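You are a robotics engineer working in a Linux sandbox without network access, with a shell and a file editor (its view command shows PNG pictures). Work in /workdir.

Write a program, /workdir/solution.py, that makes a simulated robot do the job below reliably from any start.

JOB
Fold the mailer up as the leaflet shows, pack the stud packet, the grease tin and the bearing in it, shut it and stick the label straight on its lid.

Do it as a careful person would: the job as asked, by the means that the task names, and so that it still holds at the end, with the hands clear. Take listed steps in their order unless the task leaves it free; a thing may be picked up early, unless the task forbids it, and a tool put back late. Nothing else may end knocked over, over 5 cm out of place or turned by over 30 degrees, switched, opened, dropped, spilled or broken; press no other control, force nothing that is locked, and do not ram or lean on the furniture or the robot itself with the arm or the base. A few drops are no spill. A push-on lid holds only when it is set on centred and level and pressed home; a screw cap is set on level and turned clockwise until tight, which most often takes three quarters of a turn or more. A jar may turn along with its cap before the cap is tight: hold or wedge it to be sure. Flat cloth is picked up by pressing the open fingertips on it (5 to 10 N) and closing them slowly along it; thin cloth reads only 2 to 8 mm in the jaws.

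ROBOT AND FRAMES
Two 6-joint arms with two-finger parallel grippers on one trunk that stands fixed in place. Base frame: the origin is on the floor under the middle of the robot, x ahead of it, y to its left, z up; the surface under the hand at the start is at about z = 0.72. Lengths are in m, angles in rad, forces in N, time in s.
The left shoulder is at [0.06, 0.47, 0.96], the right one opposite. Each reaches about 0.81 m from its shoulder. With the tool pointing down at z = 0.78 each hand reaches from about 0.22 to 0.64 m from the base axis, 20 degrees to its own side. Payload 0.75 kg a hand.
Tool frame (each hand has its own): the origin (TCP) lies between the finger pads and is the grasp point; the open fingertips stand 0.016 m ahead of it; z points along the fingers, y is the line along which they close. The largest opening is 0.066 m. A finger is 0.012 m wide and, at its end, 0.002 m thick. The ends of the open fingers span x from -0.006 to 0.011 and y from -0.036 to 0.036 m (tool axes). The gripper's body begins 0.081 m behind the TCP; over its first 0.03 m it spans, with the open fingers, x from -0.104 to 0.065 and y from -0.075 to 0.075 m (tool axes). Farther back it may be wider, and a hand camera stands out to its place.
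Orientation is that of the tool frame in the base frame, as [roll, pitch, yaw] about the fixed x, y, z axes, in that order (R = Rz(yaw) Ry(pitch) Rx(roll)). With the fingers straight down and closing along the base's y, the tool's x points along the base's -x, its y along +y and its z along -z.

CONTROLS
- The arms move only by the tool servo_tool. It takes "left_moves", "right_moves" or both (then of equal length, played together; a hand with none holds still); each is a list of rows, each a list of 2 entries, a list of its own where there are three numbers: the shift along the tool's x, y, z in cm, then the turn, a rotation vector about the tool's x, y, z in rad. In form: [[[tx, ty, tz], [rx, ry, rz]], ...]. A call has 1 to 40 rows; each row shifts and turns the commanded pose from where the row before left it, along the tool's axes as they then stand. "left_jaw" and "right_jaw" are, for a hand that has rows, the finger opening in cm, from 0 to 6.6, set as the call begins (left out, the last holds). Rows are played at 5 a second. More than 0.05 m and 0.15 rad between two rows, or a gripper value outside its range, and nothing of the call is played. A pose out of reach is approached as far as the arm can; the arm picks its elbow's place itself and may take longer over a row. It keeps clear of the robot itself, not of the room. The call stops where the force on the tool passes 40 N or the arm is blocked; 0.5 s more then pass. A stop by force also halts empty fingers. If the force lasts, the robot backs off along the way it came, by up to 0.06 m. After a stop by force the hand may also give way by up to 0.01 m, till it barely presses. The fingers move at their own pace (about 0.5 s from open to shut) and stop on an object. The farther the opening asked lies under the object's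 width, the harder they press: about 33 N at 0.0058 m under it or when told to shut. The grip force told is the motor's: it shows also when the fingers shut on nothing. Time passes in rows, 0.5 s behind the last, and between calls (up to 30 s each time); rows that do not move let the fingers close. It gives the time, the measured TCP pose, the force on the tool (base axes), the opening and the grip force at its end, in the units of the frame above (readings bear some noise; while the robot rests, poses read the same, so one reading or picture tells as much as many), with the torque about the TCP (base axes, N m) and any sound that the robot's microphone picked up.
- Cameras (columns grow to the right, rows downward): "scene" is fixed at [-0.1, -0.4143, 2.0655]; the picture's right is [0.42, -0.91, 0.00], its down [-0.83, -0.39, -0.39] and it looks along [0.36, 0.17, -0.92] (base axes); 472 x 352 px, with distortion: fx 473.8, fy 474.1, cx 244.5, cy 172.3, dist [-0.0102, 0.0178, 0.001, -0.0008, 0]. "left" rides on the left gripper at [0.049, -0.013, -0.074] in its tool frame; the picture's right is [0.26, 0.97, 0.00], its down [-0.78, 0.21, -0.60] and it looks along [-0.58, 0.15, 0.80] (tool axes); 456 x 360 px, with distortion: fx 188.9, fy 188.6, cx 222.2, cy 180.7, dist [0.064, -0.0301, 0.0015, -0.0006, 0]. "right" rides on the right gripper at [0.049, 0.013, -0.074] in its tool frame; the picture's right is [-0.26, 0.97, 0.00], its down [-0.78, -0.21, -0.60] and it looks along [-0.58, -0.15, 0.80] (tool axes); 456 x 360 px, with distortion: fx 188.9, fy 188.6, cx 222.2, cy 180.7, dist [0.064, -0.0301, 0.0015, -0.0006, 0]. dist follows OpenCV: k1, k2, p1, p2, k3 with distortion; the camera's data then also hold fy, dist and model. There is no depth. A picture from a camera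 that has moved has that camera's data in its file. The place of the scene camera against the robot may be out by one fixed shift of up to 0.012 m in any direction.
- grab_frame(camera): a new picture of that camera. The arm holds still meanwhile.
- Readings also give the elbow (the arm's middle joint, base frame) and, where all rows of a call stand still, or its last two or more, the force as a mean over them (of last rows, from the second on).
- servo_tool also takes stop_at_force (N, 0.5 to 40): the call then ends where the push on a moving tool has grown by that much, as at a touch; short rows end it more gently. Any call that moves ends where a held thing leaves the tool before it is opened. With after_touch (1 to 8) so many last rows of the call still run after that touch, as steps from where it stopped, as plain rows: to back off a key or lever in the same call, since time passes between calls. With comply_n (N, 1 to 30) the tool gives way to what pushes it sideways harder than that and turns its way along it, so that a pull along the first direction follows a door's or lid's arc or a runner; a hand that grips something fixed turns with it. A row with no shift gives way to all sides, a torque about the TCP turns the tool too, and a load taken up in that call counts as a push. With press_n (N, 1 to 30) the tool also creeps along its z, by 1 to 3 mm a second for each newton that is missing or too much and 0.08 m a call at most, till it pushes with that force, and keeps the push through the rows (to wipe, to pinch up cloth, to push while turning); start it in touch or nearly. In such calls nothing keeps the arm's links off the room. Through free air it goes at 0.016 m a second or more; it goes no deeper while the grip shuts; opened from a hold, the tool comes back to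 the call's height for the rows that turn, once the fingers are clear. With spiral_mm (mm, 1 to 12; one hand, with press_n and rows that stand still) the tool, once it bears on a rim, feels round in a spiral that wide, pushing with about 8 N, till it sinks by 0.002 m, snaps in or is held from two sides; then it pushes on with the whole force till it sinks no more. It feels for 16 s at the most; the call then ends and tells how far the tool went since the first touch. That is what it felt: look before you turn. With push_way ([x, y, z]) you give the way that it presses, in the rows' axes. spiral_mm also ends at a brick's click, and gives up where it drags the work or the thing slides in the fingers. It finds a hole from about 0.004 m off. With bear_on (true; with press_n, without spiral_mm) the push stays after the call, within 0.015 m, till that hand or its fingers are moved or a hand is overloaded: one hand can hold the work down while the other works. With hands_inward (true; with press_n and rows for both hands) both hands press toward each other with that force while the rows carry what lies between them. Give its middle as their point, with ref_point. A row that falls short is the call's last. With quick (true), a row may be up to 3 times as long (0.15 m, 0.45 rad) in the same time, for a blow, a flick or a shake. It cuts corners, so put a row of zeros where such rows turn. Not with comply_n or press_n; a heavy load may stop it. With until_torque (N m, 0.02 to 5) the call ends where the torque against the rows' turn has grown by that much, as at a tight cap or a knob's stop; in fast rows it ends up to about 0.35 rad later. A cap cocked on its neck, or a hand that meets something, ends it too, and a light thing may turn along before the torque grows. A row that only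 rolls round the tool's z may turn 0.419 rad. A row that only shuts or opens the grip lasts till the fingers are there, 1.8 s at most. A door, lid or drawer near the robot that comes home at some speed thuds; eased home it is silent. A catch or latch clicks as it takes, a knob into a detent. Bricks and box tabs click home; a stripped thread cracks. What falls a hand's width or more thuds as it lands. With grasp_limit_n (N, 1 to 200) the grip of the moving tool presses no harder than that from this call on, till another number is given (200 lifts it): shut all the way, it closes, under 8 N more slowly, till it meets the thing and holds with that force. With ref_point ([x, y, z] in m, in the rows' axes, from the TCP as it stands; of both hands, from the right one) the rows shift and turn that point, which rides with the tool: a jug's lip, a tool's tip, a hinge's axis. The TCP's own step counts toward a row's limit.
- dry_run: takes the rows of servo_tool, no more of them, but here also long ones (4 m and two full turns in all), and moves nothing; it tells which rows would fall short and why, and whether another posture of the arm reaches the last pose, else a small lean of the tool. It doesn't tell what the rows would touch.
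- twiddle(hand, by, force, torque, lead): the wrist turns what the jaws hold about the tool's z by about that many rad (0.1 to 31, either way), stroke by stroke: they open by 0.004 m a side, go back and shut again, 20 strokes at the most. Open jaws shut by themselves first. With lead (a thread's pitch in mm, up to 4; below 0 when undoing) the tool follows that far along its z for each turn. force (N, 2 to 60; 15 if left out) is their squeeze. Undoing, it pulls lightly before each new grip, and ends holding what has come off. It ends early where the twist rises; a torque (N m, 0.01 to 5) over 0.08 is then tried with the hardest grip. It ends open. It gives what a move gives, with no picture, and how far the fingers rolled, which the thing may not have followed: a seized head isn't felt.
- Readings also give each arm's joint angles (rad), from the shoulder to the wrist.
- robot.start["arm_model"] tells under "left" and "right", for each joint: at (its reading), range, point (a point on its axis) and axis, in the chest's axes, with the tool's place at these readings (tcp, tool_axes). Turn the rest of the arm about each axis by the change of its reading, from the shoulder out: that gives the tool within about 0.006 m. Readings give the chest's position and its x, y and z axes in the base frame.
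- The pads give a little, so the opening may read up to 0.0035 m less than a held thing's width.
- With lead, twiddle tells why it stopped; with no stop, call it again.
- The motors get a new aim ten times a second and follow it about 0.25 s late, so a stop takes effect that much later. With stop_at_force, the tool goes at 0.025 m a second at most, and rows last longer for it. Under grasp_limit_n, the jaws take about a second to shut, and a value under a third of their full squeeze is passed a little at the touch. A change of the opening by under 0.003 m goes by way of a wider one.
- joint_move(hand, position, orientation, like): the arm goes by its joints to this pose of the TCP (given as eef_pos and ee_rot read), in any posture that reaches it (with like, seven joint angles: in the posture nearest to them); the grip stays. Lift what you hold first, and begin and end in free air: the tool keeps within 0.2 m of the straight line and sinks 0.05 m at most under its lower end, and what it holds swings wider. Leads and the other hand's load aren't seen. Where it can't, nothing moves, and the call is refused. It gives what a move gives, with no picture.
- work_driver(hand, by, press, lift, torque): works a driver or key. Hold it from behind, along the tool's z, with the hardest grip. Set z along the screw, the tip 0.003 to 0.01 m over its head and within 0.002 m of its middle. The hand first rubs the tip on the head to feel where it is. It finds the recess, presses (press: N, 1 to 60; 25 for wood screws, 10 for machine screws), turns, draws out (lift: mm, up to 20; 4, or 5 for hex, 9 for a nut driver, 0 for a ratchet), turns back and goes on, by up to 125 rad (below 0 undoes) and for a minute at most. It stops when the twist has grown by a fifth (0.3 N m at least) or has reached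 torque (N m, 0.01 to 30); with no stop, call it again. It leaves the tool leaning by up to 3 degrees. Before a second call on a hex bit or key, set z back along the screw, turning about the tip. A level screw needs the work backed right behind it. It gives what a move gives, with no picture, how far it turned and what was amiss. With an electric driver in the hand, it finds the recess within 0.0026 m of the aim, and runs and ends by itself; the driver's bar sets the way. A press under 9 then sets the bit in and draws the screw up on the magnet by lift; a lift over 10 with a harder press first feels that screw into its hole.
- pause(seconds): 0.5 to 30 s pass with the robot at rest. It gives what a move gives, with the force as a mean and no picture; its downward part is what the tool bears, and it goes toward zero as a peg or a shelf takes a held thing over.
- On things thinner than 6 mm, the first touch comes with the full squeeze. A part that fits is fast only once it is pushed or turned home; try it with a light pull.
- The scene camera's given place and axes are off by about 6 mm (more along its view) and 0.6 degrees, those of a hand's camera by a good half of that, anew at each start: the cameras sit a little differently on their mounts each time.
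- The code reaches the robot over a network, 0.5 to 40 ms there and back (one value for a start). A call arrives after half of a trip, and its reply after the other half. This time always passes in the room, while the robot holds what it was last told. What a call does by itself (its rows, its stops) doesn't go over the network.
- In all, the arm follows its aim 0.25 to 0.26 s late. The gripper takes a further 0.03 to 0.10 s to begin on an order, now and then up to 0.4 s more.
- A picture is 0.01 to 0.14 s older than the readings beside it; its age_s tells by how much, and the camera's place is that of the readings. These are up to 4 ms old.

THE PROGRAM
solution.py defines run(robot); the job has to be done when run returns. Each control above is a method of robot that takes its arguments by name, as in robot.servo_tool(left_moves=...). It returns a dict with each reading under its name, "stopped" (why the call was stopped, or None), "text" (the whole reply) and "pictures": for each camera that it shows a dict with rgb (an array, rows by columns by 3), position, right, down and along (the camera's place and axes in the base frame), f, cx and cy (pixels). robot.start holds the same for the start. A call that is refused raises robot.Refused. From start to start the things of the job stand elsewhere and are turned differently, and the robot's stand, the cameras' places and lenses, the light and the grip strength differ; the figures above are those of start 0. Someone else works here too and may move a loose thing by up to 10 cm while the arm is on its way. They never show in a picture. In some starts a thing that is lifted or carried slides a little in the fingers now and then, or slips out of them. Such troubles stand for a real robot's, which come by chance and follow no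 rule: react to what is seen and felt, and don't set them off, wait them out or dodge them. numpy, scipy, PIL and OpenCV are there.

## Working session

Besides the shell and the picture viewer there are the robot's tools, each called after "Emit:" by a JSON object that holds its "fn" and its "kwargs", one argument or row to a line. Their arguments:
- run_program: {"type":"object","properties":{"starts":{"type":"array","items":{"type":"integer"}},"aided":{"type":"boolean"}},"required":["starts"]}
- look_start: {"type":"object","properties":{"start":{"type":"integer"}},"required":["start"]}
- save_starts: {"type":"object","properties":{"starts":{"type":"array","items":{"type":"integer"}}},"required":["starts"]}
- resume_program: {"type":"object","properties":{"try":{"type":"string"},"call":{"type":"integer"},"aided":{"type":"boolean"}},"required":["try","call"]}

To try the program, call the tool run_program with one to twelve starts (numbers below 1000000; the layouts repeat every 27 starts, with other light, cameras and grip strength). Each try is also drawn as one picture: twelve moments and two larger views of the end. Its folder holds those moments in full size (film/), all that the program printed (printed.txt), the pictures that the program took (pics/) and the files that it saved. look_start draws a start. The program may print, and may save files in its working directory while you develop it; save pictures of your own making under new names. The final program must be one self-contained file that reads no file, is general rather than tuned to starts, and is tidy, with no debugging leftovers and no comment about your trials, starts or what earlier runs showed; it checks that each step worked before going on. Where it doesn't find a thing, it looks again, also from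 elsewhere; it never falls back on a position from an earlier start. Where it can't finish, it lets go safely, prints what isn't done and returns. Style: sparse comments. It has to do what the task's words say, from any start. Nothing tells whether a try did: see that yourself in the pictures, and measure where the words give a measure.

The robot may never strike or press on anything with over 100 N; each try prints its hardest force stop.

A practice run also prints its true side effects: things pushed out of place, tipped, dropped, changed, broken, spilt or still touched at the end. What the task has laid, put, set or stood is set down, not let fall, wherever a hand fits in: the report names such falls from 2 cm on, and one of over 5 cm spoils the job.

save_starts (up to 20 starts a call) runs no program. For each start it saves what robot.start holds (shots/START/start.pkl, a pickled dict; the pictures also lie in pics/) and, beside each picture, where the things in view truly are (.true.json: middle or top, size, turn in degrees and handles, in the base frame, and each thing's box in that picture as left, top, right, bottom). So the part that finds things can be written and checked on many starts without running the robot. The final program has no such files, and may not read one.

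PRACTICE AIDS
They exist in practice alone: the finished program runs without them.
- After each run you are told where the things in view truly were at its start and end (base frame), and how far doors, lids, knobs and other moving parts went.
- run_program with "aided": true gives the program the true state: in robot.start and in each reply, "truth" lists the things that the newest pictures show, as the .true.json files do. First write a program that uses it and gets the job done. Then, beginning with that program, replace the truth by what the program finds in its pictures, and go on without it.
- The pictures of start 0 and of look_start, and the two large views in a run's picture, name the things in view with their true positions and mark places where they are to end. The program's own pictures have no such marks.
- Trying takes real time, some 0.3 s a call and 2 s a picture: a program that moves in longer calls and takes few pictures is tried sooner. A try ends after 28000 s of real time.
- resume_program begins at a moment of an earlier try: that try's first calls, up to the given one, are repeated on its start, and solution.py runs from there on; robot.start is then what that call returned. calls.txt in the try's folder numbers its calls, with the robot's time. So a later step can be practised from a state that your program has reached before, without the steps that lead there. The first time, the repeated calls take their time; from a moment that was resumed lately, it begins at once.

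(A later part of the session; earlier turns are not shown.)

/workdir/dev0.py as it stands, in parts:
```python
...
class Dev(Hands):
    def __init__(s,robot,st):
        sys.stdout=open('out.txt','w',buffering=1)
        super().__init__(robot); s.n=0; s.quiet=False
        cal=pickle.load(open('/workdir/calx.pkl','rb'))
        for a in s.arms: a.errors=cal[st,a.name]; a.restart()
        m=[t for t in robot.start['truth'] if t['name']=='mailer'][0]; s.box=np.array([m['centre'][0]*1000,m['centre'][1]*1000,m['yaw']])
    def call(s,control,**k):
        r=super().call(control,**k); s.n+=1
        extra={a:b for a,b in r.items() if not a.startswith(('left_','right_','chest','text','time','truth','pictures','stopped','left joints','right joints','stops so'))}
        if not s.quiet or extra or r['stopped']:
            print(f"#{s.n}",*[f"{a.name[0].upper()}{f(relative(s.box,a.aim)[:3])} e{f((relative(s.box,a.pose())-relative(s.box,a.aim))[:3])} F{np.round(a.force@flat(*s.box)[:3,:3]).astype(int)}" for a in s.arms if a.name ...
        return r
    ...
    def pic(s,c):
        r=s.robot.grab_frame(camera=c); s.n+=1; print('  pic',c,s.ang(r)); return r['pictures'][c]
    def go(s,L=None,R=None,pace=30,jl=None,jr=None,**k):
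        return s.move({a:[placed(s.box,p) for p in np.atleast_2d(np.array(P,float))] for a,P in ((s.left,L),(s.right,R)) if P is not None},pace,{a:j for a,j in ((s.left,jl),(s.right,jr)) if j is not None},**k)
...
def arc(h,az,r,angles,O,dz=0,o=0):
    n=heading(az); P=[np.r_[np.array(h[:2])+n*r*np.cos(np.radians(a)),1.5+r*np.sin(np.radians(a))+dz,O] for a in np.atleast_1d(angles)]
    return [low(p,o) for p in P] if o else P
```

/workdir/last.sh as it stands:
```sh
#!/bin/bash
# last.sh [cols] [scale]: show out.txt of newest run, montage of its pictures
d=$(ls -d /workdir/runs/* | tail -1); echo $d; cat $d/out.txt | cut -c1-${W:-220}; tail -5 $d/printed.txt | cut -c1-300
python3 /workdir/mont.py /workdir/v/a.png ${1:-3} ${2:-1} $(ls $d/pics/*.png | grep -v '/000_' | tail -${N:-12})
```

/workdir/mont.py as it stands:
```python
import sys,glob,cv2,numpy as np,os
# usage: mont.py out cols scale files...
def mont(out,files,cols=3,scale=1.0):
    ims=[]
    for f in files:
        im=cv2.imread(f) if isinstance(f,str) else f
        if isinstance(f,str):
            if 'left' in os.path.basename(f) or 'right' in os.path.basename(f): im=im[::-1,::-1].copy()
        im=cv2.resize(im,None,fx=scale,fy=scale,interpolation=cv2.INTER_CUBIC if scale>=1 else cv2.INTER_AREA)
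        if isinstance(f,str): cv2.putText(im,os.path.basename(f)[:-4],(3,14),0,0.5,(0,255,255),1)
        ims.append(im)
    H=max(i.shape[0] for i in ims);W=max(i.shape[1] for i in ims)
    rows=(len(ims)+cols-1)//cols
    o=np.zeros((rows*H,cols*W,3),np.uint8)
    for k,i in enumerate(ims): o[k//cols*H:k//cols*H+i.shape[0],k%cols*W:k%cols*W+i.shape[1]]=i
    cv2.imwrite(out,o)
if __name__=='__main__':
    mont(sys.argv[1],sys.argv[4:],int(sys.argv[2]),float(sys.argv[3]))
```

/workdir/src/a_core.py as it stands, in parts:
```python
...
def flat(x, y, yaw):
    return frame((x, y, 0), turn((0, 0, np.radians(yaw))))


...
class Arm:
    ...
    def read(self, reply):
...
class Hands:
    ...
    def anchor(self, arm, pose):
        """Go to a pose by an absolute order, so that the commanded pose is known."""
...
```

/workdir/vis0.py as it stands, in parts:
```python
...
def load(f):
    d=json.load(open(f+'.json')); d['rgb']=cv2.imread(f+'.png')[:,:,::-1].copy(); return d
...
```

```bash
cd /workdir && ls runs/003_start0/pics runs/004_start0/pics runs/005_start22/pics | head -80; python3 -c "
import json,glob
seen={}
for f in glob.glob('shots/*/pics/*.true.json'):
  d=json.load(open(f))
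  for t in (d if isinstance(d,list) else d.get('things',d)):
    if t['name'] not in seen: seen[t['name']]=t
for n,t in seen.items(): print(n, {k:v for k,v in t.items() if k not in ('name','box')})
"
```

```text
runs/003_start0/pics:
000_left.json
000_left.png
000_right.json
000_right.png
000_scene.json
000_scene.png
002_right.json
002_right.png
004_right.json
004_right.png
006_right.json
006_right.png
009_right.json
009_right.png
011_right.json
011_right.png
013_right.json
013_right.png
015_right.json
015_right.png
020_right.json
020_right.png
023_right.json
023_right.png
025_right.json
025_right.png
027_right.json
027_right.png
028_scene.json
028_scene.png
030_right.json
030_right.png
032_right.json
032_right.png
036_left.json
036_left.png
038_left.json
038_left.png

runs/004_start0/pics:
000_left.json
000_left.png
000_right.json
000_right.png
000_scene.json
000_scene.png
018_right.json
018_right.png
026_right.json
026_right.png
034_right.json
034_right.png
035_left.json
035_left.png
042_left.json
042_left.png
044_right.json
044_right.png
053_right.json
053_right.png

runs/005_start22/pics:
000_left.json
000_left.png
000_right.json
000_right.png
000_scene.json
000_scene.png
010_left.json
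010_left.png
011_right.json
011_right.png
012_scene.json
012_scene.png
mailer {'centre': [0.33, -0.152, 0.721], 'size': [0.176, 0.103, 0.003], 'yaw': -88.0, 'tilt': 0, 'foot_top_z': [0.72, 0.723]}
stud packet {'centre': [0.259, 0.191, 0.728], 'size': [0.07, 0.036, 0.016], 'yaw': -110.0, 'tilt': 0, 'foot_top_z': [0.72, 0.736]}
mailer inside {'top': [0.334, -0.152, 0.723], 'size': [0.132, 0.076], 'yaw': -88.0}
grease tin {'centre': [0.545, 0.089, 0.728], 'size': [0.045, 0.045, 0.016], 'yaw': 156.0, 'tilt': 0, 'foot_top_z': [0.72, 0.736]}
bearing {'centre': [0.472, 0.043, 0.728], 'size': [0.042, 0.042, 0.016], 'yaw': 2.0, 'tilt': 0, 'foot_top_z': [0.72, 0.736]}
label {'centre': [0.25, -0.481, 0.795], 'size': [0.05, 0.075, 0.0], 'yaw': -111.0, 'tilt': 0, 'foot_top_z': [0.795, 0.796]}
mailer left inner wall {'centre': [0.325, 0.034, 0.721], 'handles': [[0.324, 0.056, 0.721]], 'moves': 'turns', 'axis': [1.0, 0.03, 0.0], 'pivot': [0.326, 0.004, 0.721], 'now': -0.0, 'shut_open': [90.0, 0.0]}
mailer left wall top {'centre': [0.326, 0.001, 0.721], 'moves': 'turns', 'axis': [1.0, 0.03, 0.0], 'pivot': [0.326, -0.003, 0.721], 'now': -0.0, 'shut_open': [90.0, 0.0]}
mailer left outer wall {'centre': [0.327, -0.033, 0.721], 'moves': 'turns', 'axis': [1.0, 0.03, 0.0], 'pivot': [0.328, -0.064, 0.721], 'now': -0.0, 'shut_open': [90.0, 0.0]}
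mailer left back ear {'centre': [0.408, -0.042, 0.721], 'handles': [[0.403, -0.025, 0.721]], 'moves': 'turns', 'axis': [1.0, 0.03, 0.0], 'pivot': [0.41, -0.065, 0.721], 'now': 0.0, 'shut_open': [90.0, 0.0]}
mailer right back ear {'centre': [0.414, -0.257, 0.721], 'handles': [[0.41, -0.274, 0.721]], 'moves': 'turns', 'axis': [-1.0, -0.03, 0.0], 'pivot': [0.415, -0.234, 0.721], 'now': 0.0, 'shut_open': [90.0, 0.0]}
mailer left front ear {'centre': [0.246, -0.047, 0.721], 'handles': [[0.25, -0.03, 0.721]], 'moves': 'turns', 'axis': [1.0, 0.03, 0.0], 'pivot': [0.245, -0.069, 0.721], 'now': -0.0, 'shut_open': [90.0, 0.0]}
mailer right lid wing {'centre': [0.495, -0.246, 0.721], 'handles': [[0.506, -0.268, 0.721]], 'moves': 'turns', 'axis': [-1.0, -0.03, 0.0], 'pivot': [0.493, -0.224, 0.721], 'now': 0.0, 'shut_open': [90.0, 0.0]}
mailer right outer wall {'centre': [0.334, -0.271, 0.721], 'moves': 'turns', 'axis': [-1.0, -0.03, 0.0], 'pivot': [0.333, -0.24, 0.721], 'now': -0.0, 'shut_open': [90.0, 0.0]}
mailer right wall top {'centre': [0.335, -0.305, 0.721], 'moves': 'turns', 'axis': [-1.0, -0.03, 0.0], 'pivot': [0.334, -0.301, 0.721], 'now': -0.0, 'shut_open': [90.0, 0.0]}
leaflet {'centre': [0.575, -0.486, 0.863], 'size': [0.42, 0.145, 0.287], 'yaw': -101.0, 'tilt': 0, 'foot_top_z': [0.72, 1.007]}
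mailer lid {'centre': [0.43, -0.172, 0.721], 'moves': 'turns', 'axis': [-0.28, -0.96, 0.0], 'pivot': [0.382, -0.158, 0.721], 'now': -0.0, 'shut_open': [90.0, 0.0]}
mailer back wall {'centre': [0.353, -0.15, 0.721], 'moves': 'turns', 'axis': [-0.28, -0.96, 0.0], 'pivot': [0.324, -0.141, 0.721], 'now': -0.0, 'shut_open': [90.0, 0.0]}
label feeder {'centre': [0.378, -0.424, 0.757], 'size': [0.12, 0.118, 0.075], 'yaw': -120.0, 'tilt': 0, 'foot_top_z': [0.72, 0.795]}
mailer tuck flap {'centre': [0.504, -0.194, 0.721], 'handles': [[0.522, -0.199, 0.721]], 'moves': 'turns', 'axis': [-0.28, -0.96, 0.0], 'pivot': [0.478, -0.186, 0.721], 'now': -0.0, 'shut_open': [90.0, 0.0]}
mailer right inner wall {'centre': [0.241, -0.311, 0.721], 'handles': [[0.238, -0.333, 0.721]], 'moves': 'turns', 'axis': [-0.99, 0.11, 0.0], 'pivot': [0.244, -0.282, 0.721], 'now': -0.0, 'shut_open': [90.0, 0.0]}
mailer left lid wing {'centre': [0.433, -0.045, 0.721], 'handles': [[0.445, -0.024, 0.721]], 'moves': 'turns', 'axis': [0.99, -0.11, 0.0], 'pivot': [0.429, -0.067, 0.721], 'now': 0.0, 'shut_open': [90.0, 0.0]}
mailer front wall {'centre': [0.323, -0.045, 0.721], 'moves': 'turns', 'axis': [0.54, 0.84, 0.0], 'pivot': [0.349, -0.062, 0.721], 'now': 0.0, 'shut_open': [90.0, 0.0]}
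mailer right front ear {'centre': [0.291, -0.309, 0.721], 'handles': [[0.295, -0.326, 0.721]], 'moves': 'turns', 'axis': [-1.0, -0.02, 0.0], 'pivot': [0.288, -0.286, 0.721], 'now': -0.0, 'shut_open': [90.0, 0.0]}
```

```bash
cd /workdir && python3 mont.py v/a.png 3 1 runs/003_start0/pics/00[2469]_right.png runs/003_start0/pics/01[135]_right.png runs/003_start0/pics/020_right.png runs/003_start0/pics/023_right.png; ls runs/009_start2 runs/009_start2/film
```

```text
runs/009_start2:
calls.txt
film
film.png
out.txt
pics
printed.txt
solution.py

runs/009_start2/film:
00_0s.png
01_5s.png
02_16s.png
03_22s.png
04_22s.png
05_31s.png
06_47s.png
07_53s.png
08_55s.png
09_65s.png
10_96s.png
11_96s.png
```

View /workdir/v/a.png

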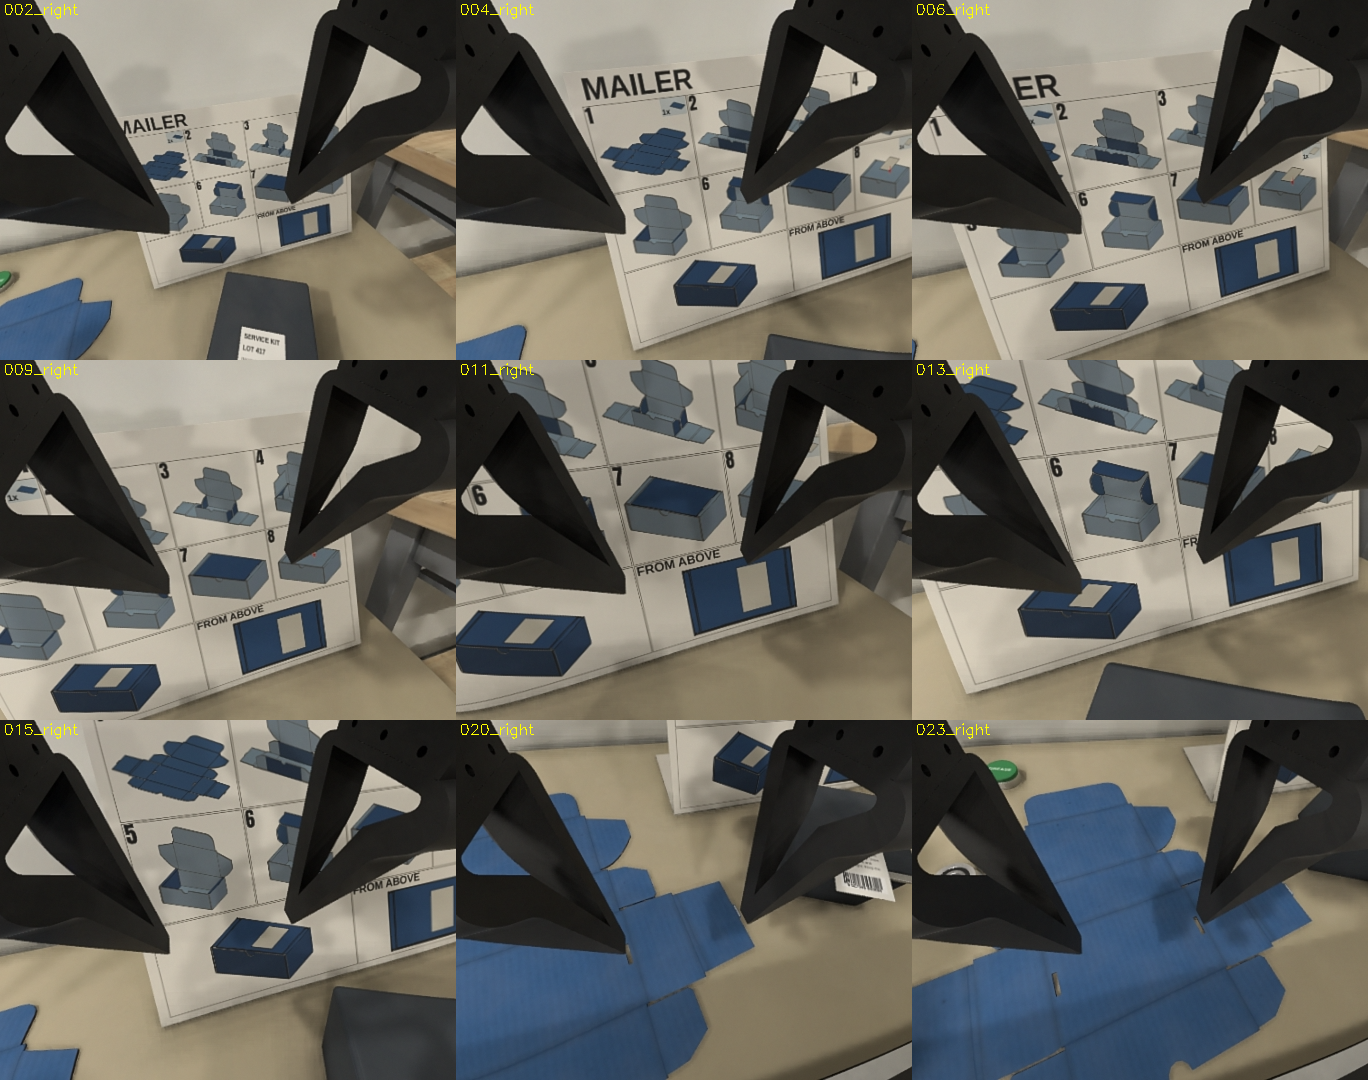

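```bash
cd /workdir && cat runs/009_start2/solution.py; cat runs/009_start2/out.txt | cut -c1-200; python3 mont.py v/a.png 3 1 runs/009_start2/film/0[5-9]*.png runs/009_start2/film/10*.png; python3 -c "
import cv2; print(cv2.imread('runs/009_start2/film/05_31s.png').shape)"
```

```text
import sys; sys.path.insert(0,'/workdir')
from dev0 import *
def run(robot):
    g=Dev(robot,2)
    g.anchor(g.left,(300,100,200,0,0,90)); g.anchor(g.right,(300,-200,200,0,0,0))
    L=(10,0,180); R=(-45,0,90); o=20
    g.go((-20,0,30,*L),low((222,25,30,*R),o),jl=0,jr=o); print(g.left.q,g.right.q)
    for z in (8,-3): g.go((-20,0,z,*L),pace=10)
    for z in (6,3,1.5,.5): g.go(R=low((222,25,z,*R),o),pace=10)
    g.pic('right')
    for u,z in ((218,1),(215,1),(212,1),(210,2),(209,5),(209,10),(207,20),(203,30),(196,40),(185,48)): g.go(R=low((u,25,z,*R),o),pace=3)
    g.pic('right'); g.pic('scene')
    g.go(R=low((230,25,50,*R),o),pace=10)
    g.pic('right')
    for t in (2,5,10): g.call('pause',seconds=t)
    g.go(R=[low((225,25,3,*R),o),low((200,25,3,*R),o)],pace=10)
    for u,z in ((185,20),(170,40),(150,40),(130,40),(110,50),(90,50),(70,50)): g.go(R=low((u,25,z,*R),o),pace=5)
    g.pic('scene');g.pic('right')
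    g.go(R=low((230,25,50,*R),o),pace=20)
    g.pic('right')
    for t in (2,5,10,20): g.call('pause',seconds=t)
#1 M[0 0 0]   
#2 M[0 0 0]   
#3 L(-20.0 -0.0 30.0) e(-1.1 1.4 1.3) F[-5 -2  1] R(214.9 25.0 37.1) e(2.0 -1.6 -1.5) F[-1  1  1] M[0 0 0]   
[1.  0.8 1.4 0.1 0.8 2.5] [ 0.3  0.4  2.5  1.8  0.7 -1.3]
#4 L(-20.0 -0.0 8.0) e(0.7 2.8 2.1) F[-3 -2  2] M[0 0 0]   
#5 L(-20.0 -0.0 -3.0) e(1.7 3.2 5.9) F[-5 -4  8] M[1 1 0]   
#6 R(214.9 25.0 13.1) e(0.6 -1.1 -1.0) F[ 1 -3  3] M[2 1 0]   
#7 R(214.9 25.0 10.1) e(0.8 -0.5 -1.1) F[ 1 -2  4] M[2 1 0]   
#8 R(214.9 25.0 8.6) e(1.1 0.0 -1.0) F[ 0 -2  2] M[2 1 0]   
#9 R(214.9 25.0 7.6) e(1.0 0.2 -0.2) F[ 5 -3  8] M[2 1 0]   
  pic right M[2 1 0] 
#11 R(210.9 25.0 8.1) e(4.9 0.4 -0.6) F[ 7 -4  5] M[2 1 0]   
#12 R(207.9 25.0 8.1) e(1.6 0.4 0.0) F[ 3 -2  2] M[2 1 0]   
#13 R(204.9 25.0 8.1) e(3.0 0.3 -0.5) F[ 7 -4 11] M[2 1 0]   
#14 R(202.9 25.0 9.1) e(4.4 1.6 -1.5) F[ 6  0 -2] M[2 1 0]   
#15 R(201.9 25.0 12.1) e(5.1 1.2 -2.8) F[ 3  2 -4] M[2 1 0]   
#16 R(201.9 25.0 17.1) e(5.3 0.1 -2.2) F[ 2  1 -5] M[2 1 0] riw=1 row=2 rwt=1  
#17 R(199.9 25.0 27.1) e(5.6 0.3 -3.1) F[ 4  2 -5] M[2 1 0] riw=4 row=3 rwt=4  
#18 R(195.9 25.0 37.1) e(2.4 -1.6 -1.1) F[ 0  2 -4] M[2 1 0]   
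#19 R(188.9 25.0 47.1) e(1.5 0.4 -0.8) F[ 1 -1 -3] M[3 1 0]   
#20 R(177.9 25.0 55.1) e(1.5 0.2 -0.5) F[ 1  0 -4] M[3 1 0]   
  pic right M[3 1 0] 
  pic scene M[3 1 0] 
#23 R(222.9 25.0 57.1) e(0.7 -1.4 -0.7) F[-3  2 -4] M[3 1 0]   
  pic right M[3 1 0] 
#25 M[3 1 0]   
#26 M[3 1 0]   
#27 M[3 1 0]   
#28 R(192.9 25.0 10.1) e(14.8 0.3 -2.5) F[25 -9 26] M[3 2 0]   
#29 R(177.9 25.0 27.1) e(14.3 5.5 -6.7) F[13 -1 -2] M[-10   4   1] lbe=1 riw=7 rwt=6  
#30 R(162.9 25.0 47.1) e(9.4 7.6 -2.4) F[11 -1  3] M[-20   5   1] riw=24 rwt=14  
#31 R(142.9 25.0 47.1) e(14.2 11.3 -3.7) F[17 -2  9] M[-36   5   2] riw=28 rwt=9  
#32 R(122.9 25.0 47.1) e(13.2 12.8 -2.7) F[14 -2  8] M[-55   3   3] riw=30 rwt=8  
#33 R(102.9 25.0 57.1) e(2.1 11.2 7.2) F[6 1 5] M[-59   2   3] riw=67 rwt=5  
#34 R(82.9 25.0 57.1) e(-1.9 9.9 9.3) F[ 3  0 10] M[-59   2   3] riw=96 rwt=1  
#35 R(62.9 25.0 57.1) e(-0.0 8.5 5.2) F[1 0 6] M[-59   2   3] riw=112 rwt=4  
  pic scene M[-59   2   3] riw=112 rwt=4
  pic right M[-59   2   3] riw=112 rwt=4
#38 R(222.9 25.0 57.1) e(-0.5 -0.3 0.2) F[ 0  3 -3] M[-56   1   2] riw=55  
  pic right M[-56   1   2] riw=55
#40 M[-56   1   2] riw=55  
#41 M[-56   1   2] riw=55  
#42 M[-56   1   2] riw=55  
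#43 M[-55   1   3] riw=55  
(400, 640, 3)
```

View /workdir/v/a.png

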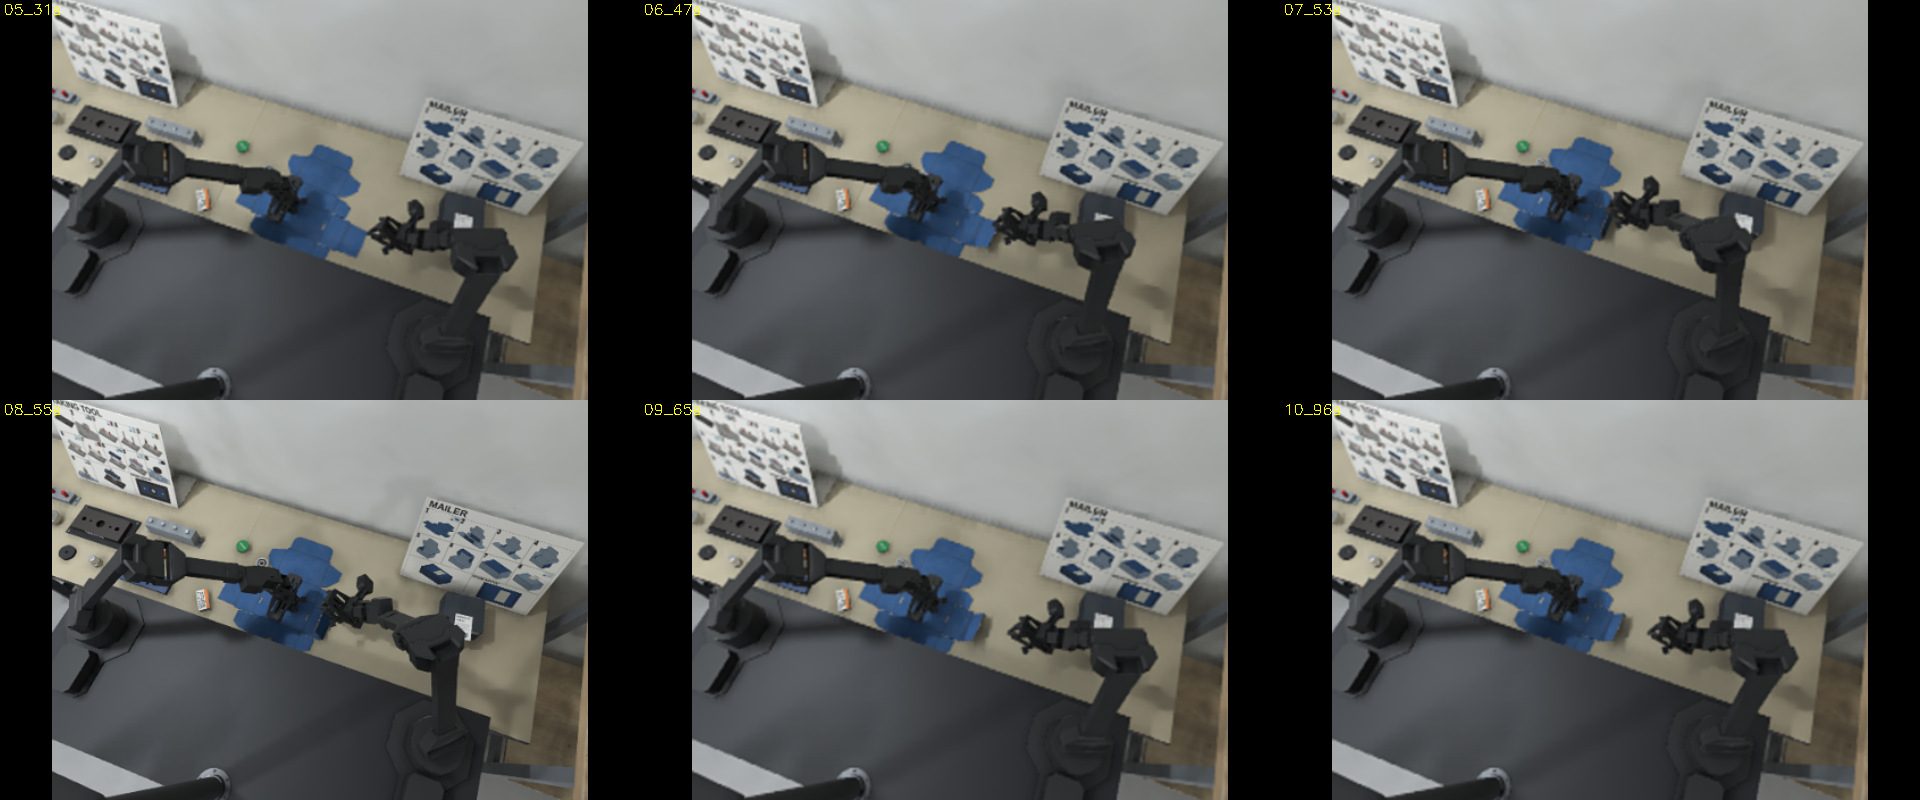

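```bash
cd /workdir && python3 - <<'E'
import re
s=open('dev0.py').read()
s=s.replace("F{np.round(a.force@flat(*s.box)[:3,:3]).astype(int)}\"","F{np.round(a.force@flat(*s.box)[:3,:3]).astype(int)} o{a.opening:.1f}\"")
open('dev0.py','w').write(s)
E
cat > solution.py <<'E'
import sys; sys.path.insert(0,'/workdir')
from dev0 import *
def run(robot):
    g=Dev(robot,2)
    g.anchor(g.left,(300,250,200,0,0,0)); g.anchor(g.right,(300,-300,200,0,0,0))
    g.pic('scene')
    g.go(R=[(40,40,60,0,0,90),(40,40,12,0,0,90)],jr=66)
    g.go(R=(40,40,-3,0,0,90),pace=5)
    g.go(R=(130,40,-3,0,0,90),pace=10)
    g.go(R=(130,40,30,0,0,90),pace=10)
    g.box=g.tb
    for (h,v,ln,top) in ((85,75,46,30),(77,171,51,45)):
        p=h+ln+4-66
        def P(phi,o,dz): return (p+o/2*np.cos(np.radians(phi)),v,3+dz+o/2*np.sin(np.radians(phi)),phi,0,90)
        g.go(R=[P(-2,66,60),P(-2,66,8)],jr=66)
        g.go(R=P(-2,66,-6),pace=5)
        p+=2
        g.go(R=P(-2,62,-6),jr=0,grasp_limit_n=5)
        g.call('pause',seconds=1)
        for a in (3,8,15,22,30,38,45):
            if a<=top: g.go(R=P(a,62,-10),pace=3)
        g.pic('right')
        g.go(R=P(top,62,-5),jr=66)
        g.go(R=[P(top,66,30),P(0,66,80)],pace=10)
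        g.box=g.tb
    g.pic('right')
E
```

```text
(no output)
```

Emit:
{"fn": "run_program", "kwargs": {
  "starts": [2],
  "aided": true
}}

```text
start 2: the program crashed; ended at 42 s after 29 calls; force stops 0; side effects: none; picture: runs/011_start2/film.png
truly, at the start (base frame, m): mailer middle [0.304, -0.015, 0.721], turned -96.0 degrees; stud packet middle [0.252, 0.296, 0.728], turned -146.0 degrees; mailer inside top [0.308, -0.015, 0.723], turned -96.0 degrees; grease tin middle [0.475, 0.259, 0.728], turned -122.0 degrees; bearing middle [0.42, 0.137, 0.728], turned 145.0 degrees; label middle [0.411, -0.496, 0.795], turned -84.0 degrees; mailer right back ear middle [0.373, -0.131, 0.721], turned to 0.0 degrees (shut 90.0, open 0.0); mailer right lid wing middle [0.455, -0.131, 0.721], turned to 0.0 degrees (shut 90.0, open 0.0); mailer right wall top middle [0.288, -0.167, 0.721], turned to -0.0 degrees (shut 90.0, open 0.0); mailer right inner wall middle [0.284, -0.2, 0.721], turned to -0.0 degrees (shut 90.0, open 0.0); mailer right outer wall middle [0.291, -0.133, 0.721], turned to -0.0 degrees (shut 90.0, open 0.0); mailer back wall middle [0.386, -0.024, 0.721], turned to -0.0 degrees (shut 90.0, open 0.0); mailer left inner wall middle [0.324, 0.17, 0.721], turned to -0.0 degrees (shut 90.0, open 0.0); mailer lid middle [0.466, -0.032, 0.721], turned to -0.0 degrees (shut 90.0, open 0.0); mailer left wall top middle [0.321, 0.137, 0.721], turned to -0.0 degrees (shut 90.0, open 0.0); mailer right front ear middle [0.213, -0.113, 0.721], turned to -0.0 degrees (shut 90.0, open 0.0)
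truly, at the end (base frame, m): mailer middle [0.301, -0.084, 0.722], turned -94.0 degrees; stud packet middle [0.252, 0.296, 0.728], turned -146.0 degrees; mailer inside top [0.305, -0.085, 0.723], turned -94.0 degrees; grease tin middle [0.475, 0.259, 0.728], turned -122.0 degrees; bearing middle [0.42, 0.137, 0.728], turned 145.0 degrees; label middle [0.411, -0.496, 0.795], turned -84.0 degrees; mailer right lid wing middle [0.456, -0.194, 0.728], turned to 17.3 degrees (shut 90.0, open 0.0); mailer lid middle [0.463, -0.096, 0.721], turned to 0.0 degrees (shut 90.0, open 0.0); mailer right back ear middle [0.374, -0.196, 0.728], turned to 16.0 degrees (shut 90.0, open 0.0); mailer tuck flap middle [0.54, -0.101, 0.722], turned to 0.1 degrees (shut 90.0, open 0.0); mailer back wall middle [0.383, -0.09, 0.722], turned to -0.1 degrees (shut 90.0, open 0.0); mailer right outer wall middle [0.293, -0.203, 0.722], turned to 0.0 degrees (shut 90.0, open 0.0); mailer left lid wing middle [0.47, 0.003, 0.722], turned to 0.0 degrees (shut 90.0, open 0.0); mailer right wall top middle [0.29, -0.237, 0.722], turned to -0.0 degrees (shut 90.0, open 0.0); mailer right inner wall middle [0.288, -0.27, 0.722], turned to -0.0 degrees (shut 90.0, open 0.0); mailer left back ear middle [0.389, 0.017, 0.722], turned to 0.3 degrees (shut 90.0, open 0.0)
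truly, parts that move: mailer right back ear turns from 90 (shut) to 0 (open) degrees: 0 at the start, 0 to 41.7 on the way, 16 at the end; mailer right lid wing turns from 90 (shut) to 0 (open) degrees: 0 at the start, 0 to 37.3 on the way, 17.3 at the end; mailer right wall top turns from 90 (shut) to 0 (open) degrees: -0 at the start, -0 to -0 on the way, -0 at the end; mailer right inner wall turns from 90 (shut) to 0 (open) degrees: -0 at the start, -0 to -0 on the way, -0 at the end; mailer right outer wall turns from 90 (shut) to 0 (open) degrees: -0 at the start, -0 to 0.1 on the way, 0 at the end; mailer back wall turns from 90 (shut) to 0 (open) degrees: -0 at the start, -0.1 to -0 on the way, -0.1 at the end; mailer left inner wall turns from 90 (shut) to 0 (open) degrees: -0 at the start, -0 to -0 on the way, -0 at the end; mailer lid turns from 90 (shut) to 0 (open) degrees: -0 at the start, -0 to 0.2 on the way, 0 at the end
Traceback (most recent call last):
  File "solution.py", line 21, in run
    if a<=top: g.go(R=P(a,62,-10),pace=3)
               ~~~~^^^^^^^^^^^^^^^^^^^^^^
  File "/workdir/dev0.py", line 25, in go
    return s.move({a:[placed(s.box,p) for p in np.atleast_2d(np.array(P,float))] for a,P in ((s.left,L),(s.right,R)) if P is not None},pace,{a:j for a,j in ((s.left,jl),(s.right,jr)) if j is not None},**k)
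           ~~~~~~^^^^^^^^^^^^^^^^^^^^^^^^^^^^^^^^^^^^^^^^^^^^^^^^^^^^^^^^^^^^^^^^^^^^^^^^^^^^^^^^^^^^^^^^^^^^^^^^^^^^^^^^^^^^^^^^^^^^^^^^^^^^^^^^^^^^^^^^^^^^^^^^^^^^^^^^^^^^^^^^^^^^^^^^^^^^^^^^^^^^^^^^^^^^
  File "/workdir/src/a_core.py", line 209, in move
    plans = self.plan(paths, pace)
  File "/workdir/src/a_core.py", line 201, in plan
    raise Failed(f"the {arm.name} hand can't reach {np.round(pose)}")
a_core.Failed: the right hand can't reach [ 462. -188.   14.   -3.  -41.   -4.]
```

```bash
cd /workdir && ./last.sh 2 1
```

```text
/workdir/runs/011_start2
#1 M[0 0 0]   
#2 M[0 0 0]   
  pic scene M[0 0 0] 
#4 R(40.0 40.0 12.0) e(4.2 -1.6 -1.8) F[ 3 -2  1] o65.8 M[0 0 0]   
#5 R(40.0 40.0 -3.0) e(-1.4 1.5 4.8) F[ 8 -5  8] o65.8 M[-2  2  0]   
#6 R(130.0 40.0 -3.0) e(-7.0 0.2 5.2) F[-5  2  1] o65.8 M[72 -2  2]   
#7 R(130.0 40.0 30.0) e(1.3 -1.0 -1.4) F[-3  2 -3] o66.1 M[73 -1  2]   
#8 R(102.0 75.0 9.8) e(0.2 -0.9 -1.8) F[ 0 -1  2] o66.1 M[0 0 0]   
#9 R(102.0 75.0 -4.2) e(-1.9 1.5 4.0) F[ 5 -6 13] o66.0 M[-1  2  0]   
#10 R(102.0 75.0 -4.1) e(-2.1 2.2 3.8) F[ 5 -6 10] o61.6 M[0 2 0]   
#11 M[0 2 0]   
#12 R(102.0 75.0 -5.4) e(-3.1 3.7 8.0) F[ 6 -5 18] o61.2 M[-1  4  0] rbe=6  
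#13 R(101.7 75.0 -2.7) e(-2.9 3.6 8.0) F[ 6 -5 14] o60.9 M[-1  4  0] rbe=12  
#14 R(100.9 75.0 1.0) e(-3.3 3.5 8.0) F[ 5 -4 13] o60.1 M[-1  4  0] rbe=22  
#15 R(99.7 75.0 4.6) e(-3.6 3.5 8.3) F[ 4 -4 12] o59.0 M[-1  4  0] rbe=31  
#16 R(97.8 75.0 8.5) e(-4.1 3.8 8.1) F[ 4 -2 11] o57.3 M[-1  4  0] rbe=42  
  pic right M[-1  4  0] rbe=42
#18 R(97.8 75.0 13.5) e(-1.7 4.1 5.6) F[-3  4  4] o65.4 M[-2  4  0] rbe=16  
#19 R(104.0 75.0 83.0) e(-0.8 2.0 -0.1) F[-5  3 -2] o66.2 M[-2  3  0] rbe=16  
#20 R(99.0 171.0 9.8) e(2.4 -3.2 -1.9) F[ 3 -3  1] o66.2 M[0 0 0] rbe=16  
#21 R(99.0 171.0 -4.2) e(-1.7 1.6 4.3) F[ 5 -7  9] o66.1 M[-1  1  0] rbe=16  
#22 R(99.0 171.0 -4.1) e(-2.5 3.1 4.5) F[ 4 -4  6] o61.6 M[0 2 0] rbe=16  
#23 M[0 2 0] rbe=16  
#24 R(99.0 171.0 -5.4) e(-2.9 4.0 8.3) F[ 6 -7 13] o61.0 M[0 3 0] rbe=16 rlw=6  
#25 R(98.7 171.0 -2.7) e(-2.7 4.5 8.3) F[ 6 -6 12] o60.4 M[-1  3  0] rbe=16 rlw=12  
#26 R(97.9 171.0 1.0) e(-2.8 4.6 8.3) F[ 5 -6 10] o59.8 M[-1  3  0] rbe=16 rlw=20  
#27 R(96.7 171.0 4.6) e(-2.7 4.6 8.6) F[ 6 -3  8] o59.0 M[-1  3  0] rbe=16 rlw=28  
#28 R(94.8 171.0 8.5) e(-2.7 4.6 8.8) F[ 5 -4  9] o57.2 M[-1  3  0] rbe=16 rlw=37  
#29 R(92.4 171.0 12.1) e(-2.5 4.4 5.9) F[-3  2  6] o46.4 M[-1  3  0] rbe=16 rlw=17  
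  File "/workdir/src/a_core.py", line 209, in move
    plans = self.plan(paths, pace)
  File "/workdir/src/a_core.py", line 201, in plan
    raise Failed(f"the {arm.name} hand can't reach {np.round(pose)}")
a_core.Failed: the right hand can't reach [ 462. -188.   14.   -3.  -41.   -4.]
```

```bash
cd /workdir && python3 - <<'E'
s=open('dev0.py').read()
s=s.replace("        super().__init__(robot); s.n=0","        if 'arm_model' not in robot.start: robot.start['arm_model']=pickle.load(open(f'/workdir/shots/{st}/start.pkl','rb'))['arm_model']; print('no arm model',list(robot.start))\n        super().__init__(robot); s.n=0")
s+='''
def guarded(fn):
    def run(robot):
        import traceback
        try: fn(robot)
        except Exception as e: print('EXC',repr(e),[(f.name,f.lineno) for f in traceback.extract_tb(e.__traceback__)])
    return run
'''
open('dev0.py','w').write(s)
E
cat > solution.py <<'E'
import sys; sys.path.insert(0,'/workdir')
from dev0 import *
@guarded
def run(robot):
    g=Dev(robot,2)
    g.go(jr=66)
    g.anchor(g.right,(420,-220,120,0,0,0))
    g.pic('right')
    h=(85,75)
    def A(angles): return [arc(h,0,34,a,(-40+a/5,0,90),2)[0] for a in angles]
    for top,t in ((80,0),(80,0),(80,25),(125,0),(170,0),(180,5)):
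        g.quiet=True
        g.go(R=[(138,75,60,-40,0,90),(138,75,4,-40,0,90)],jr=0,grasp_limit_n=200)
        g.quiet=False
        g.go(R=A(np.linspace(0,top,12)),pace=10)
        if t: g.call('pause',seconds=t)
        g.go(R=A(np.linspace(top,30,6))+[(138,75,30,-40,0,90)],pace=20)
    g.pic('right')
E
```

```text
(no output)
```

Emit:
{"fn": "resume_program", "kwargs": {
  "try": "011_start2",
  "call": 29,
  "aided": true
}}

```text
start 2: the program ran to its end; ended at 116 s after 24 calls; force stops 0; side effects: none; picture: runs/012_start2/film.png
truly, at the start (base frame, m): mailer middle [0.304, -0.015, 0.721], turned -96.0 degrees; stud packet middle [0.252, 0.296, 0.728], turned -146.0 degrees; mailer inside top [0.308, -0.015, 0.723], turned -96.0 degrees; grease tin middle [0.475, 0.259, 0.728], turned -122.0 degrees; bearing middle [0.42, 0.137, 0.728], turned 145.0 degrees; label middle [0.411, -0.496, 0.795], turned -84.0 degrees; mailer right back ear middle [0.373, -0.131, 0.721], turned to 0.0 degrees (shut 90.0, open 0.0); mailer right lid wing middle [0.455, -0.131, 0.721], turned to 0.0 degrees (shut 90.0, open 0.0); mailer right wall top middle [0.288, -0.167, 0.721], turned to -0.0 degrees (shut 90.0, open 0.0); mailer right inner wall middle [0.284, -0.2, 0.721], turned to -0.0 degrees (shut 90.0, open 0.0); mailer right outer wall middle [0.291, -0.133, 0.721], turned to -0.0 degrees (shut 90.0, open 0.0); mailer back wall middle [0.386, -0.024, 0.721], turned to -0.0 degrees (shut 90.0, open 0.0); mailer left inner wall middle [0.324, 0.17, 0.721], turned to -0.0 degrees (shut 90.0, open 0.0); mailer lid middle [0.466, -0.032, 0.721], turned to -0.0 degrees (shut 90.0, open 0.0); mailer left wall top middle [0.321,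 0.137, 0.721], turned to -0.0 degrees (shut 90.0, open 0.0); mailer right front ear middle [0.213, -0.113, 0.721], turned to -0.0 degrees (shut 90.0, open 0.0)
truly, at the end (base frame, m): mailer middle [0.302, -0.073, 0.722], turned -93.0 degrees; stud packet middle [0.252, 0.296, 0.728], turned -146.0 degrees; mailer inside top [0.306, -0.074, 0.723], turned -93.0 degrees; grease tin middle [0.475, 0.259, 0.728], turned -122.0 degrees; bearing middle [0.42, 0.137, 0.728], turned 145.0 degrees; mailer right back ear middle [0.378, -0.183, 0.728], turned to 18.0 degrees (shut 90.0, open 0.0); mailer right wall top middle [0.295, -0.226, 0.722], turned to -0.0 degrees (shut 90.0, open 0.0); mailer right inner wall middle [0.294, -0.259, 0.722], turned to -0.0 degrees (shut 90.0, open 0.0); mailer right outer wall middle [0.297, -0.192, 0.722], turned to 0.1 degrees (shut 90.0, open 0.0); mailer right lid wing middle [0.46, -0.179, 0.728], turned to 17.3 degrees (shut 90.0, open 0.0); mailer back wall middle [0.384, -0.077, 0.722], turned to -0.0 degrees (shut 90.0, open 0.0); mailer right front ear middle [0.217, -0.177, 0.722], turned to 0.1 degrees (shut 90.0, open 0.0); mailer lid middle [0.465, -0.081, 0.722], turned to 0.0 degrees (shut 90.0, open 0.0); mailer front wall middle [0.221, -0.07, 0.722], turned to 0.1 degrees (shut 90.0, open 0.0); mailer tuck flap middle [0.541, -0.084, 0.722], turned to 0.2 degrees (shut 90.0, open 0.0); mailer left inner wall middle [0.311, 0.112, 0.722], turned to 0.0 degrees (shut 90.0, open 0.0)
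truly, parts that move: mailer right back ear turns from 90 (shut) to 0 (open) degrees: 0 at the start, 0 to 41.7 on the way, 18 at the end; mailer right lid wing turns from 90 (shut) to 0 (open) degrees: 0 at the start, 0 to 37.3 on the way, 17.3 at the end; mailer right wall top turns from 90 (shut) to 0 (open) degrees: -0 at the start, -0 to -0 on the way, -0 at the end; mailer right inner wall turns from 90 (shut) to 0 (open) degrees: -0 at the start, -0 to -0 on the way, -0 at the end; mailer right outer wall turns from 90 (shut) to 0 (open) degrees: -0 at the start, -0 to 0.1 on the way, 0.1 at the end; mailer back wall turns from 90 (shut) to 0 (open) degrees: -0 at the start, -0.1 to -0 on the way, -0 at the end; mailer left inner wall turns from 90 (shut) to 0 (open) degrees: -0 at the start, -0 to -0 on the way, 0 at the end; mailer lid turns from 90 (shut) to 0 (open) degrees: -0 at the start, -0 to 0.2 on the way, 0 at the end
```

```bash
cd /workdir && ./last.sh 2 1
```

```text
/workdir/runs/012_start2
#1 R(91.3 172.5 18.1) e(0.2 2.0 5.6) F[ 4 -2  2] o65.7 M[-5  2  0] rbe=16 rlw=17  
#2 M[-7  1  1] rbe=16 rlw=17  
  pic right M[-7  1  1] rbe=16 rlw=17
#5 R(90.9 75.0 37.0) e(1.5 -1.1 -1.3) F[ 2 -3 -1] o0.0 M[-9  0  1] rbe=18 rlw=17  
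#6 R(138.0 75.0 30.0) e(0.3 0.1 -1.0) F[ 0  3 -3] o0.0 M[-9  0  1] rbe=18 rlw=17  
#8 R(90.9 75.0 37.0) e(-0.5 0.6 -0.8) F[ 2 -2  1] o0.0 M[-10   0   1] rbe=18 rlw=17  
#9 R(138.0 75.0 30.0) e(-0.1 0.3 0.2) F[-3  3 -3] o0.0 M[-10   0   1] rbe=18 rlw=17  
#11 R(90.9 75.0 37.0) e(-0.2 0.1 0.1) F[ 1 -3  1] o0.0 M[-10   0   1] rbe=18 rlw=17  
#12 M[-10   0   1] rbe=18 rlw=17  
#13 R(138.0 75.0 30.0) e(-0.8 1.4 -0.9) F[-1  3 -3] o0.0 M[-10   0   1] rbe=18 rlw=17  
#15 R(65.5 75.0 31.4) e(-0.4 1.1 -1.7) F[ 3 -3  1] o0.0 M[-10   0   1] rbe=18 rlw=17  
#16 R(138.0 75.0 30.0) e(0.5 1.0 -1.5) F[-1  3 -4] o0.0 M[-10   0   1] rbe=18 rlw=17  
#18 R(51.5 75.0 9.4) e(-0.2 -0.1 0.1) F[ 3 -3  1] o0.0 M[-10   0   1] rbe=18 rlw=17  
#19 R(138.0 75.0 30.0) e(0.5 1.5 -1.8) F[-1  3 -3] o0.0 M[-10   0   1] rbe=18 rlw=17  
#21 R(51.0 75.0 3.5) e(-0.8 1.0 -0.0) F[ 5 -3  1] o0.0 M[-11   0   1] rbe=18 rlw=17  
#22 M[-11   0   1] rbe=18 rlw=17  
#23 R(138.0 75.0 30.0) e(-0.2 0.8 -0.8) F[-1  3 -4] o0.0 M[-11   0   1] rbe=18 rlw=17  
  pic right M[-11   0   1] rbe=18 rlw=17
```

```bash
cd /workdir && cat > solution.py <<'E'
import sys; sys.path.insert(0,'/workdir')
from dev0 import *
@guarded
def run(robot):
    g=Dev(robot,2)
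    g.go(jr=66)
    g.anchor(g.right,(420,-220,120,0,0,0)); g.anchor(g.left,(300,100,120,0,0,0))
    g.pic('right'); g.box=g.tb
    g.go([(-75,30,40,20,0,90),(-75,30,8,20,0,90)],jl=0); g.go((-75,30,-7,20,0,90),pace=5)
    h=(85,75)
    def A(angles): return [arc(h,0,32,a,(-40+a/5,0,90),2)[0] for a in angles]
    for top,t in ((80,0),(80,0),(80,25),(125,0),(170,0),(180,5)):
        g.quiet=True; g.box=g.tb
        g.go(R=[(138,75,40,-40,0,90),(138,75,4,-40,0,90)],jr=0,grasp_limit_n=200)
        g.quiet=False
        g.go(R=A(np.linspace(0,top,12)),pace=10)
        if t: g.call('pause',seconds=t)
        g.go(R=A(np.linspace(top,80,4))+[(138,75,30,-40,0,90)],pace=20)
    g.pic('right')
E
```

```text
(no output)
```

Emit:
{"fn": "resume_program", "kwargs": {
  "try": "011_start2",
  "call": 29,
  "aided": true
}}

```text
start 2: the program ran to its end; ended at 121 s after 27 calls; force stops 0; side effects: kit box is still touched; picture: runs/013_start2/film.png
truly, at the start (base frame, m): mailer middle [0.304, -0.015, 0.721], turned -96.0 degrees; stud packet middle [0.252, 0.296, 0.728], turned -146.0 degrees; mailer inside top [0.308, -0.015, 0.723], turned -96.0 degrees; grease tin middle [0.475, 0.259, 0.728], turned -122.0 degrees; bearing middle [0.42, 0.137, 0.728], turned 145.0 degrees; label middle [0.411, -0.496, 0.795], turned -84.0 degrees; mailer right back ear middle [0.373, -0.131, 0.721], turned to 0.0 degrees (shut 90.0, open 0.0); mailer right lid wing middle [0.455, -0.131, 0.721], turned to 0.0 degrees (shut 90.0, open 0.0); mailer right wall top middle [0.288, -0.167, 0.721], turned to -0.0 degrees (shut 90.0, open 0.0); mailer right inner wall middle [0.284, -0.2, 0.721], turned to -0.0 degrees (shut 90.0, open 0.0); mailer right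 outer wall middle [0.291, -0.133, 0.721], turned to -0.0 degrees (shut 90.0, open 0.0); mailer back wall middle [0.386, -0.024, 0.721], turned to -0.0 degrees (shut 90.0, open 0.0); mailer left inner wall middle [0.324, 0.17, 0.721], turned to -0.0 degrees (shut 90.0, open 0.0); mailer lid middle [0.466, -0.032, 0.721], turned to -0.0 degrees (shut 90.0, open 0.0); mailer left wall top middle [0.321, 0.137, 0.721], turned to -0.0 degrees (shut 90.0, open 0.0); mailer right front ear middle [0.213, -0.113, 0.721], turned to -0.0 degrees (shut 90.0, open 0.0)
truly, at the end (base frame, m): mailer middle [0.308, -0.082, 0.721], turned -92.0 degrees; stud packet middle [0.252, 0.296, 0.728], turned -146.0 degrees; mailer inside top [0.312, -0.082, 0.723], turned -92.0 degrees; grease tin middle [0.475, 0.259, 0.728], turned -122.0 degrees; bearing middle [0.42, 0.137, 0.728], turned 145.0 degrees; mailer left outer wall middle [0.312, 0.037, 0.722], turned to 0.0 degrees (shut 90.0, open 0.0); mailer left back ear middle [0.392, 0.023, 0.722], turned to 0.2 degrees (shut 90.0, open 0.0); mailer right back ear middle [0.386, -0.165, 0.744], turned to 101.3 degrees (shut 90.0, open 0.0); mailer left wall top middle [0.313, 0.071, 0.722], turned to -0.0 degrees (shut 90.0, open 0.0); mailer right wall top middle [0.304, -0.235, 0.722], turned to -0.0 degrees (shut 90.0, open 0.0); mailer right inner wall middle [0.303, -0.268, 0.722], turned to -0.0 degrees (shut 90.0, open 0.0); mailer back wall middle [0.39, -0.085, 0.721], turned to 0.0 degrees (shut 90.0, open 0.0); mailer right outer wall middle [0.305, -0.201, 0.722], turned to 0.0 degrees (shut 90.0, open 0.0); mailer right lid wing middle [0.468, -0.185, 0.728], turned to 17.2 degrees (shut 90.0, open 0.0); mailer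 left inner wall middle [0.314, 0.104, 0.722], turned to -0.0 degrees (shut 90.0, open 0.0); mailer left front ear middle [0.231, 0.028, 0.722], turned to 0.0 degrees (shut 90.0, open 0.0)
truly, parts that move: mailer right back ear turns from 90 (shut) to 0 (open) degrees: 0 at the start, 0 to 172 on the way, 101.3 at the end; mailer right lid wing turns from 90 (shut) to 0 (open) degrees: 0 at the start, 0 to 17.3 on the way, 17.2 at the end; mailer right wall top turns from 90 (shut) to 0 (open) degrees: -0 at the start, -0 to -0 on the way, -0 at the end; mailer right inner wall turns from 90 (shut) to 0 (open) degrees: -0 at the start, -0 to -0 on the way, -0 at the end; mailer right outer wall turns from 90 (shut) to 0 (open) degrees: -0 at the start, -0 to -0 on the way, 0 at the end; mailer back wall turns from 90 (shut) to 0 (open) degrees: -0 at the start, -0.1 to 0.1 on the way, 0 at the end; mailer left inner wall turns from 90 (shut) to 0 (open) degrees: -0 at the start, -0 to -0 on the way, -0 at the end; mailer lid turns from 90 (shut) to 0 (open) degrees: -0 at the start, -0 to 0.1 on the way, -0 at the end
```

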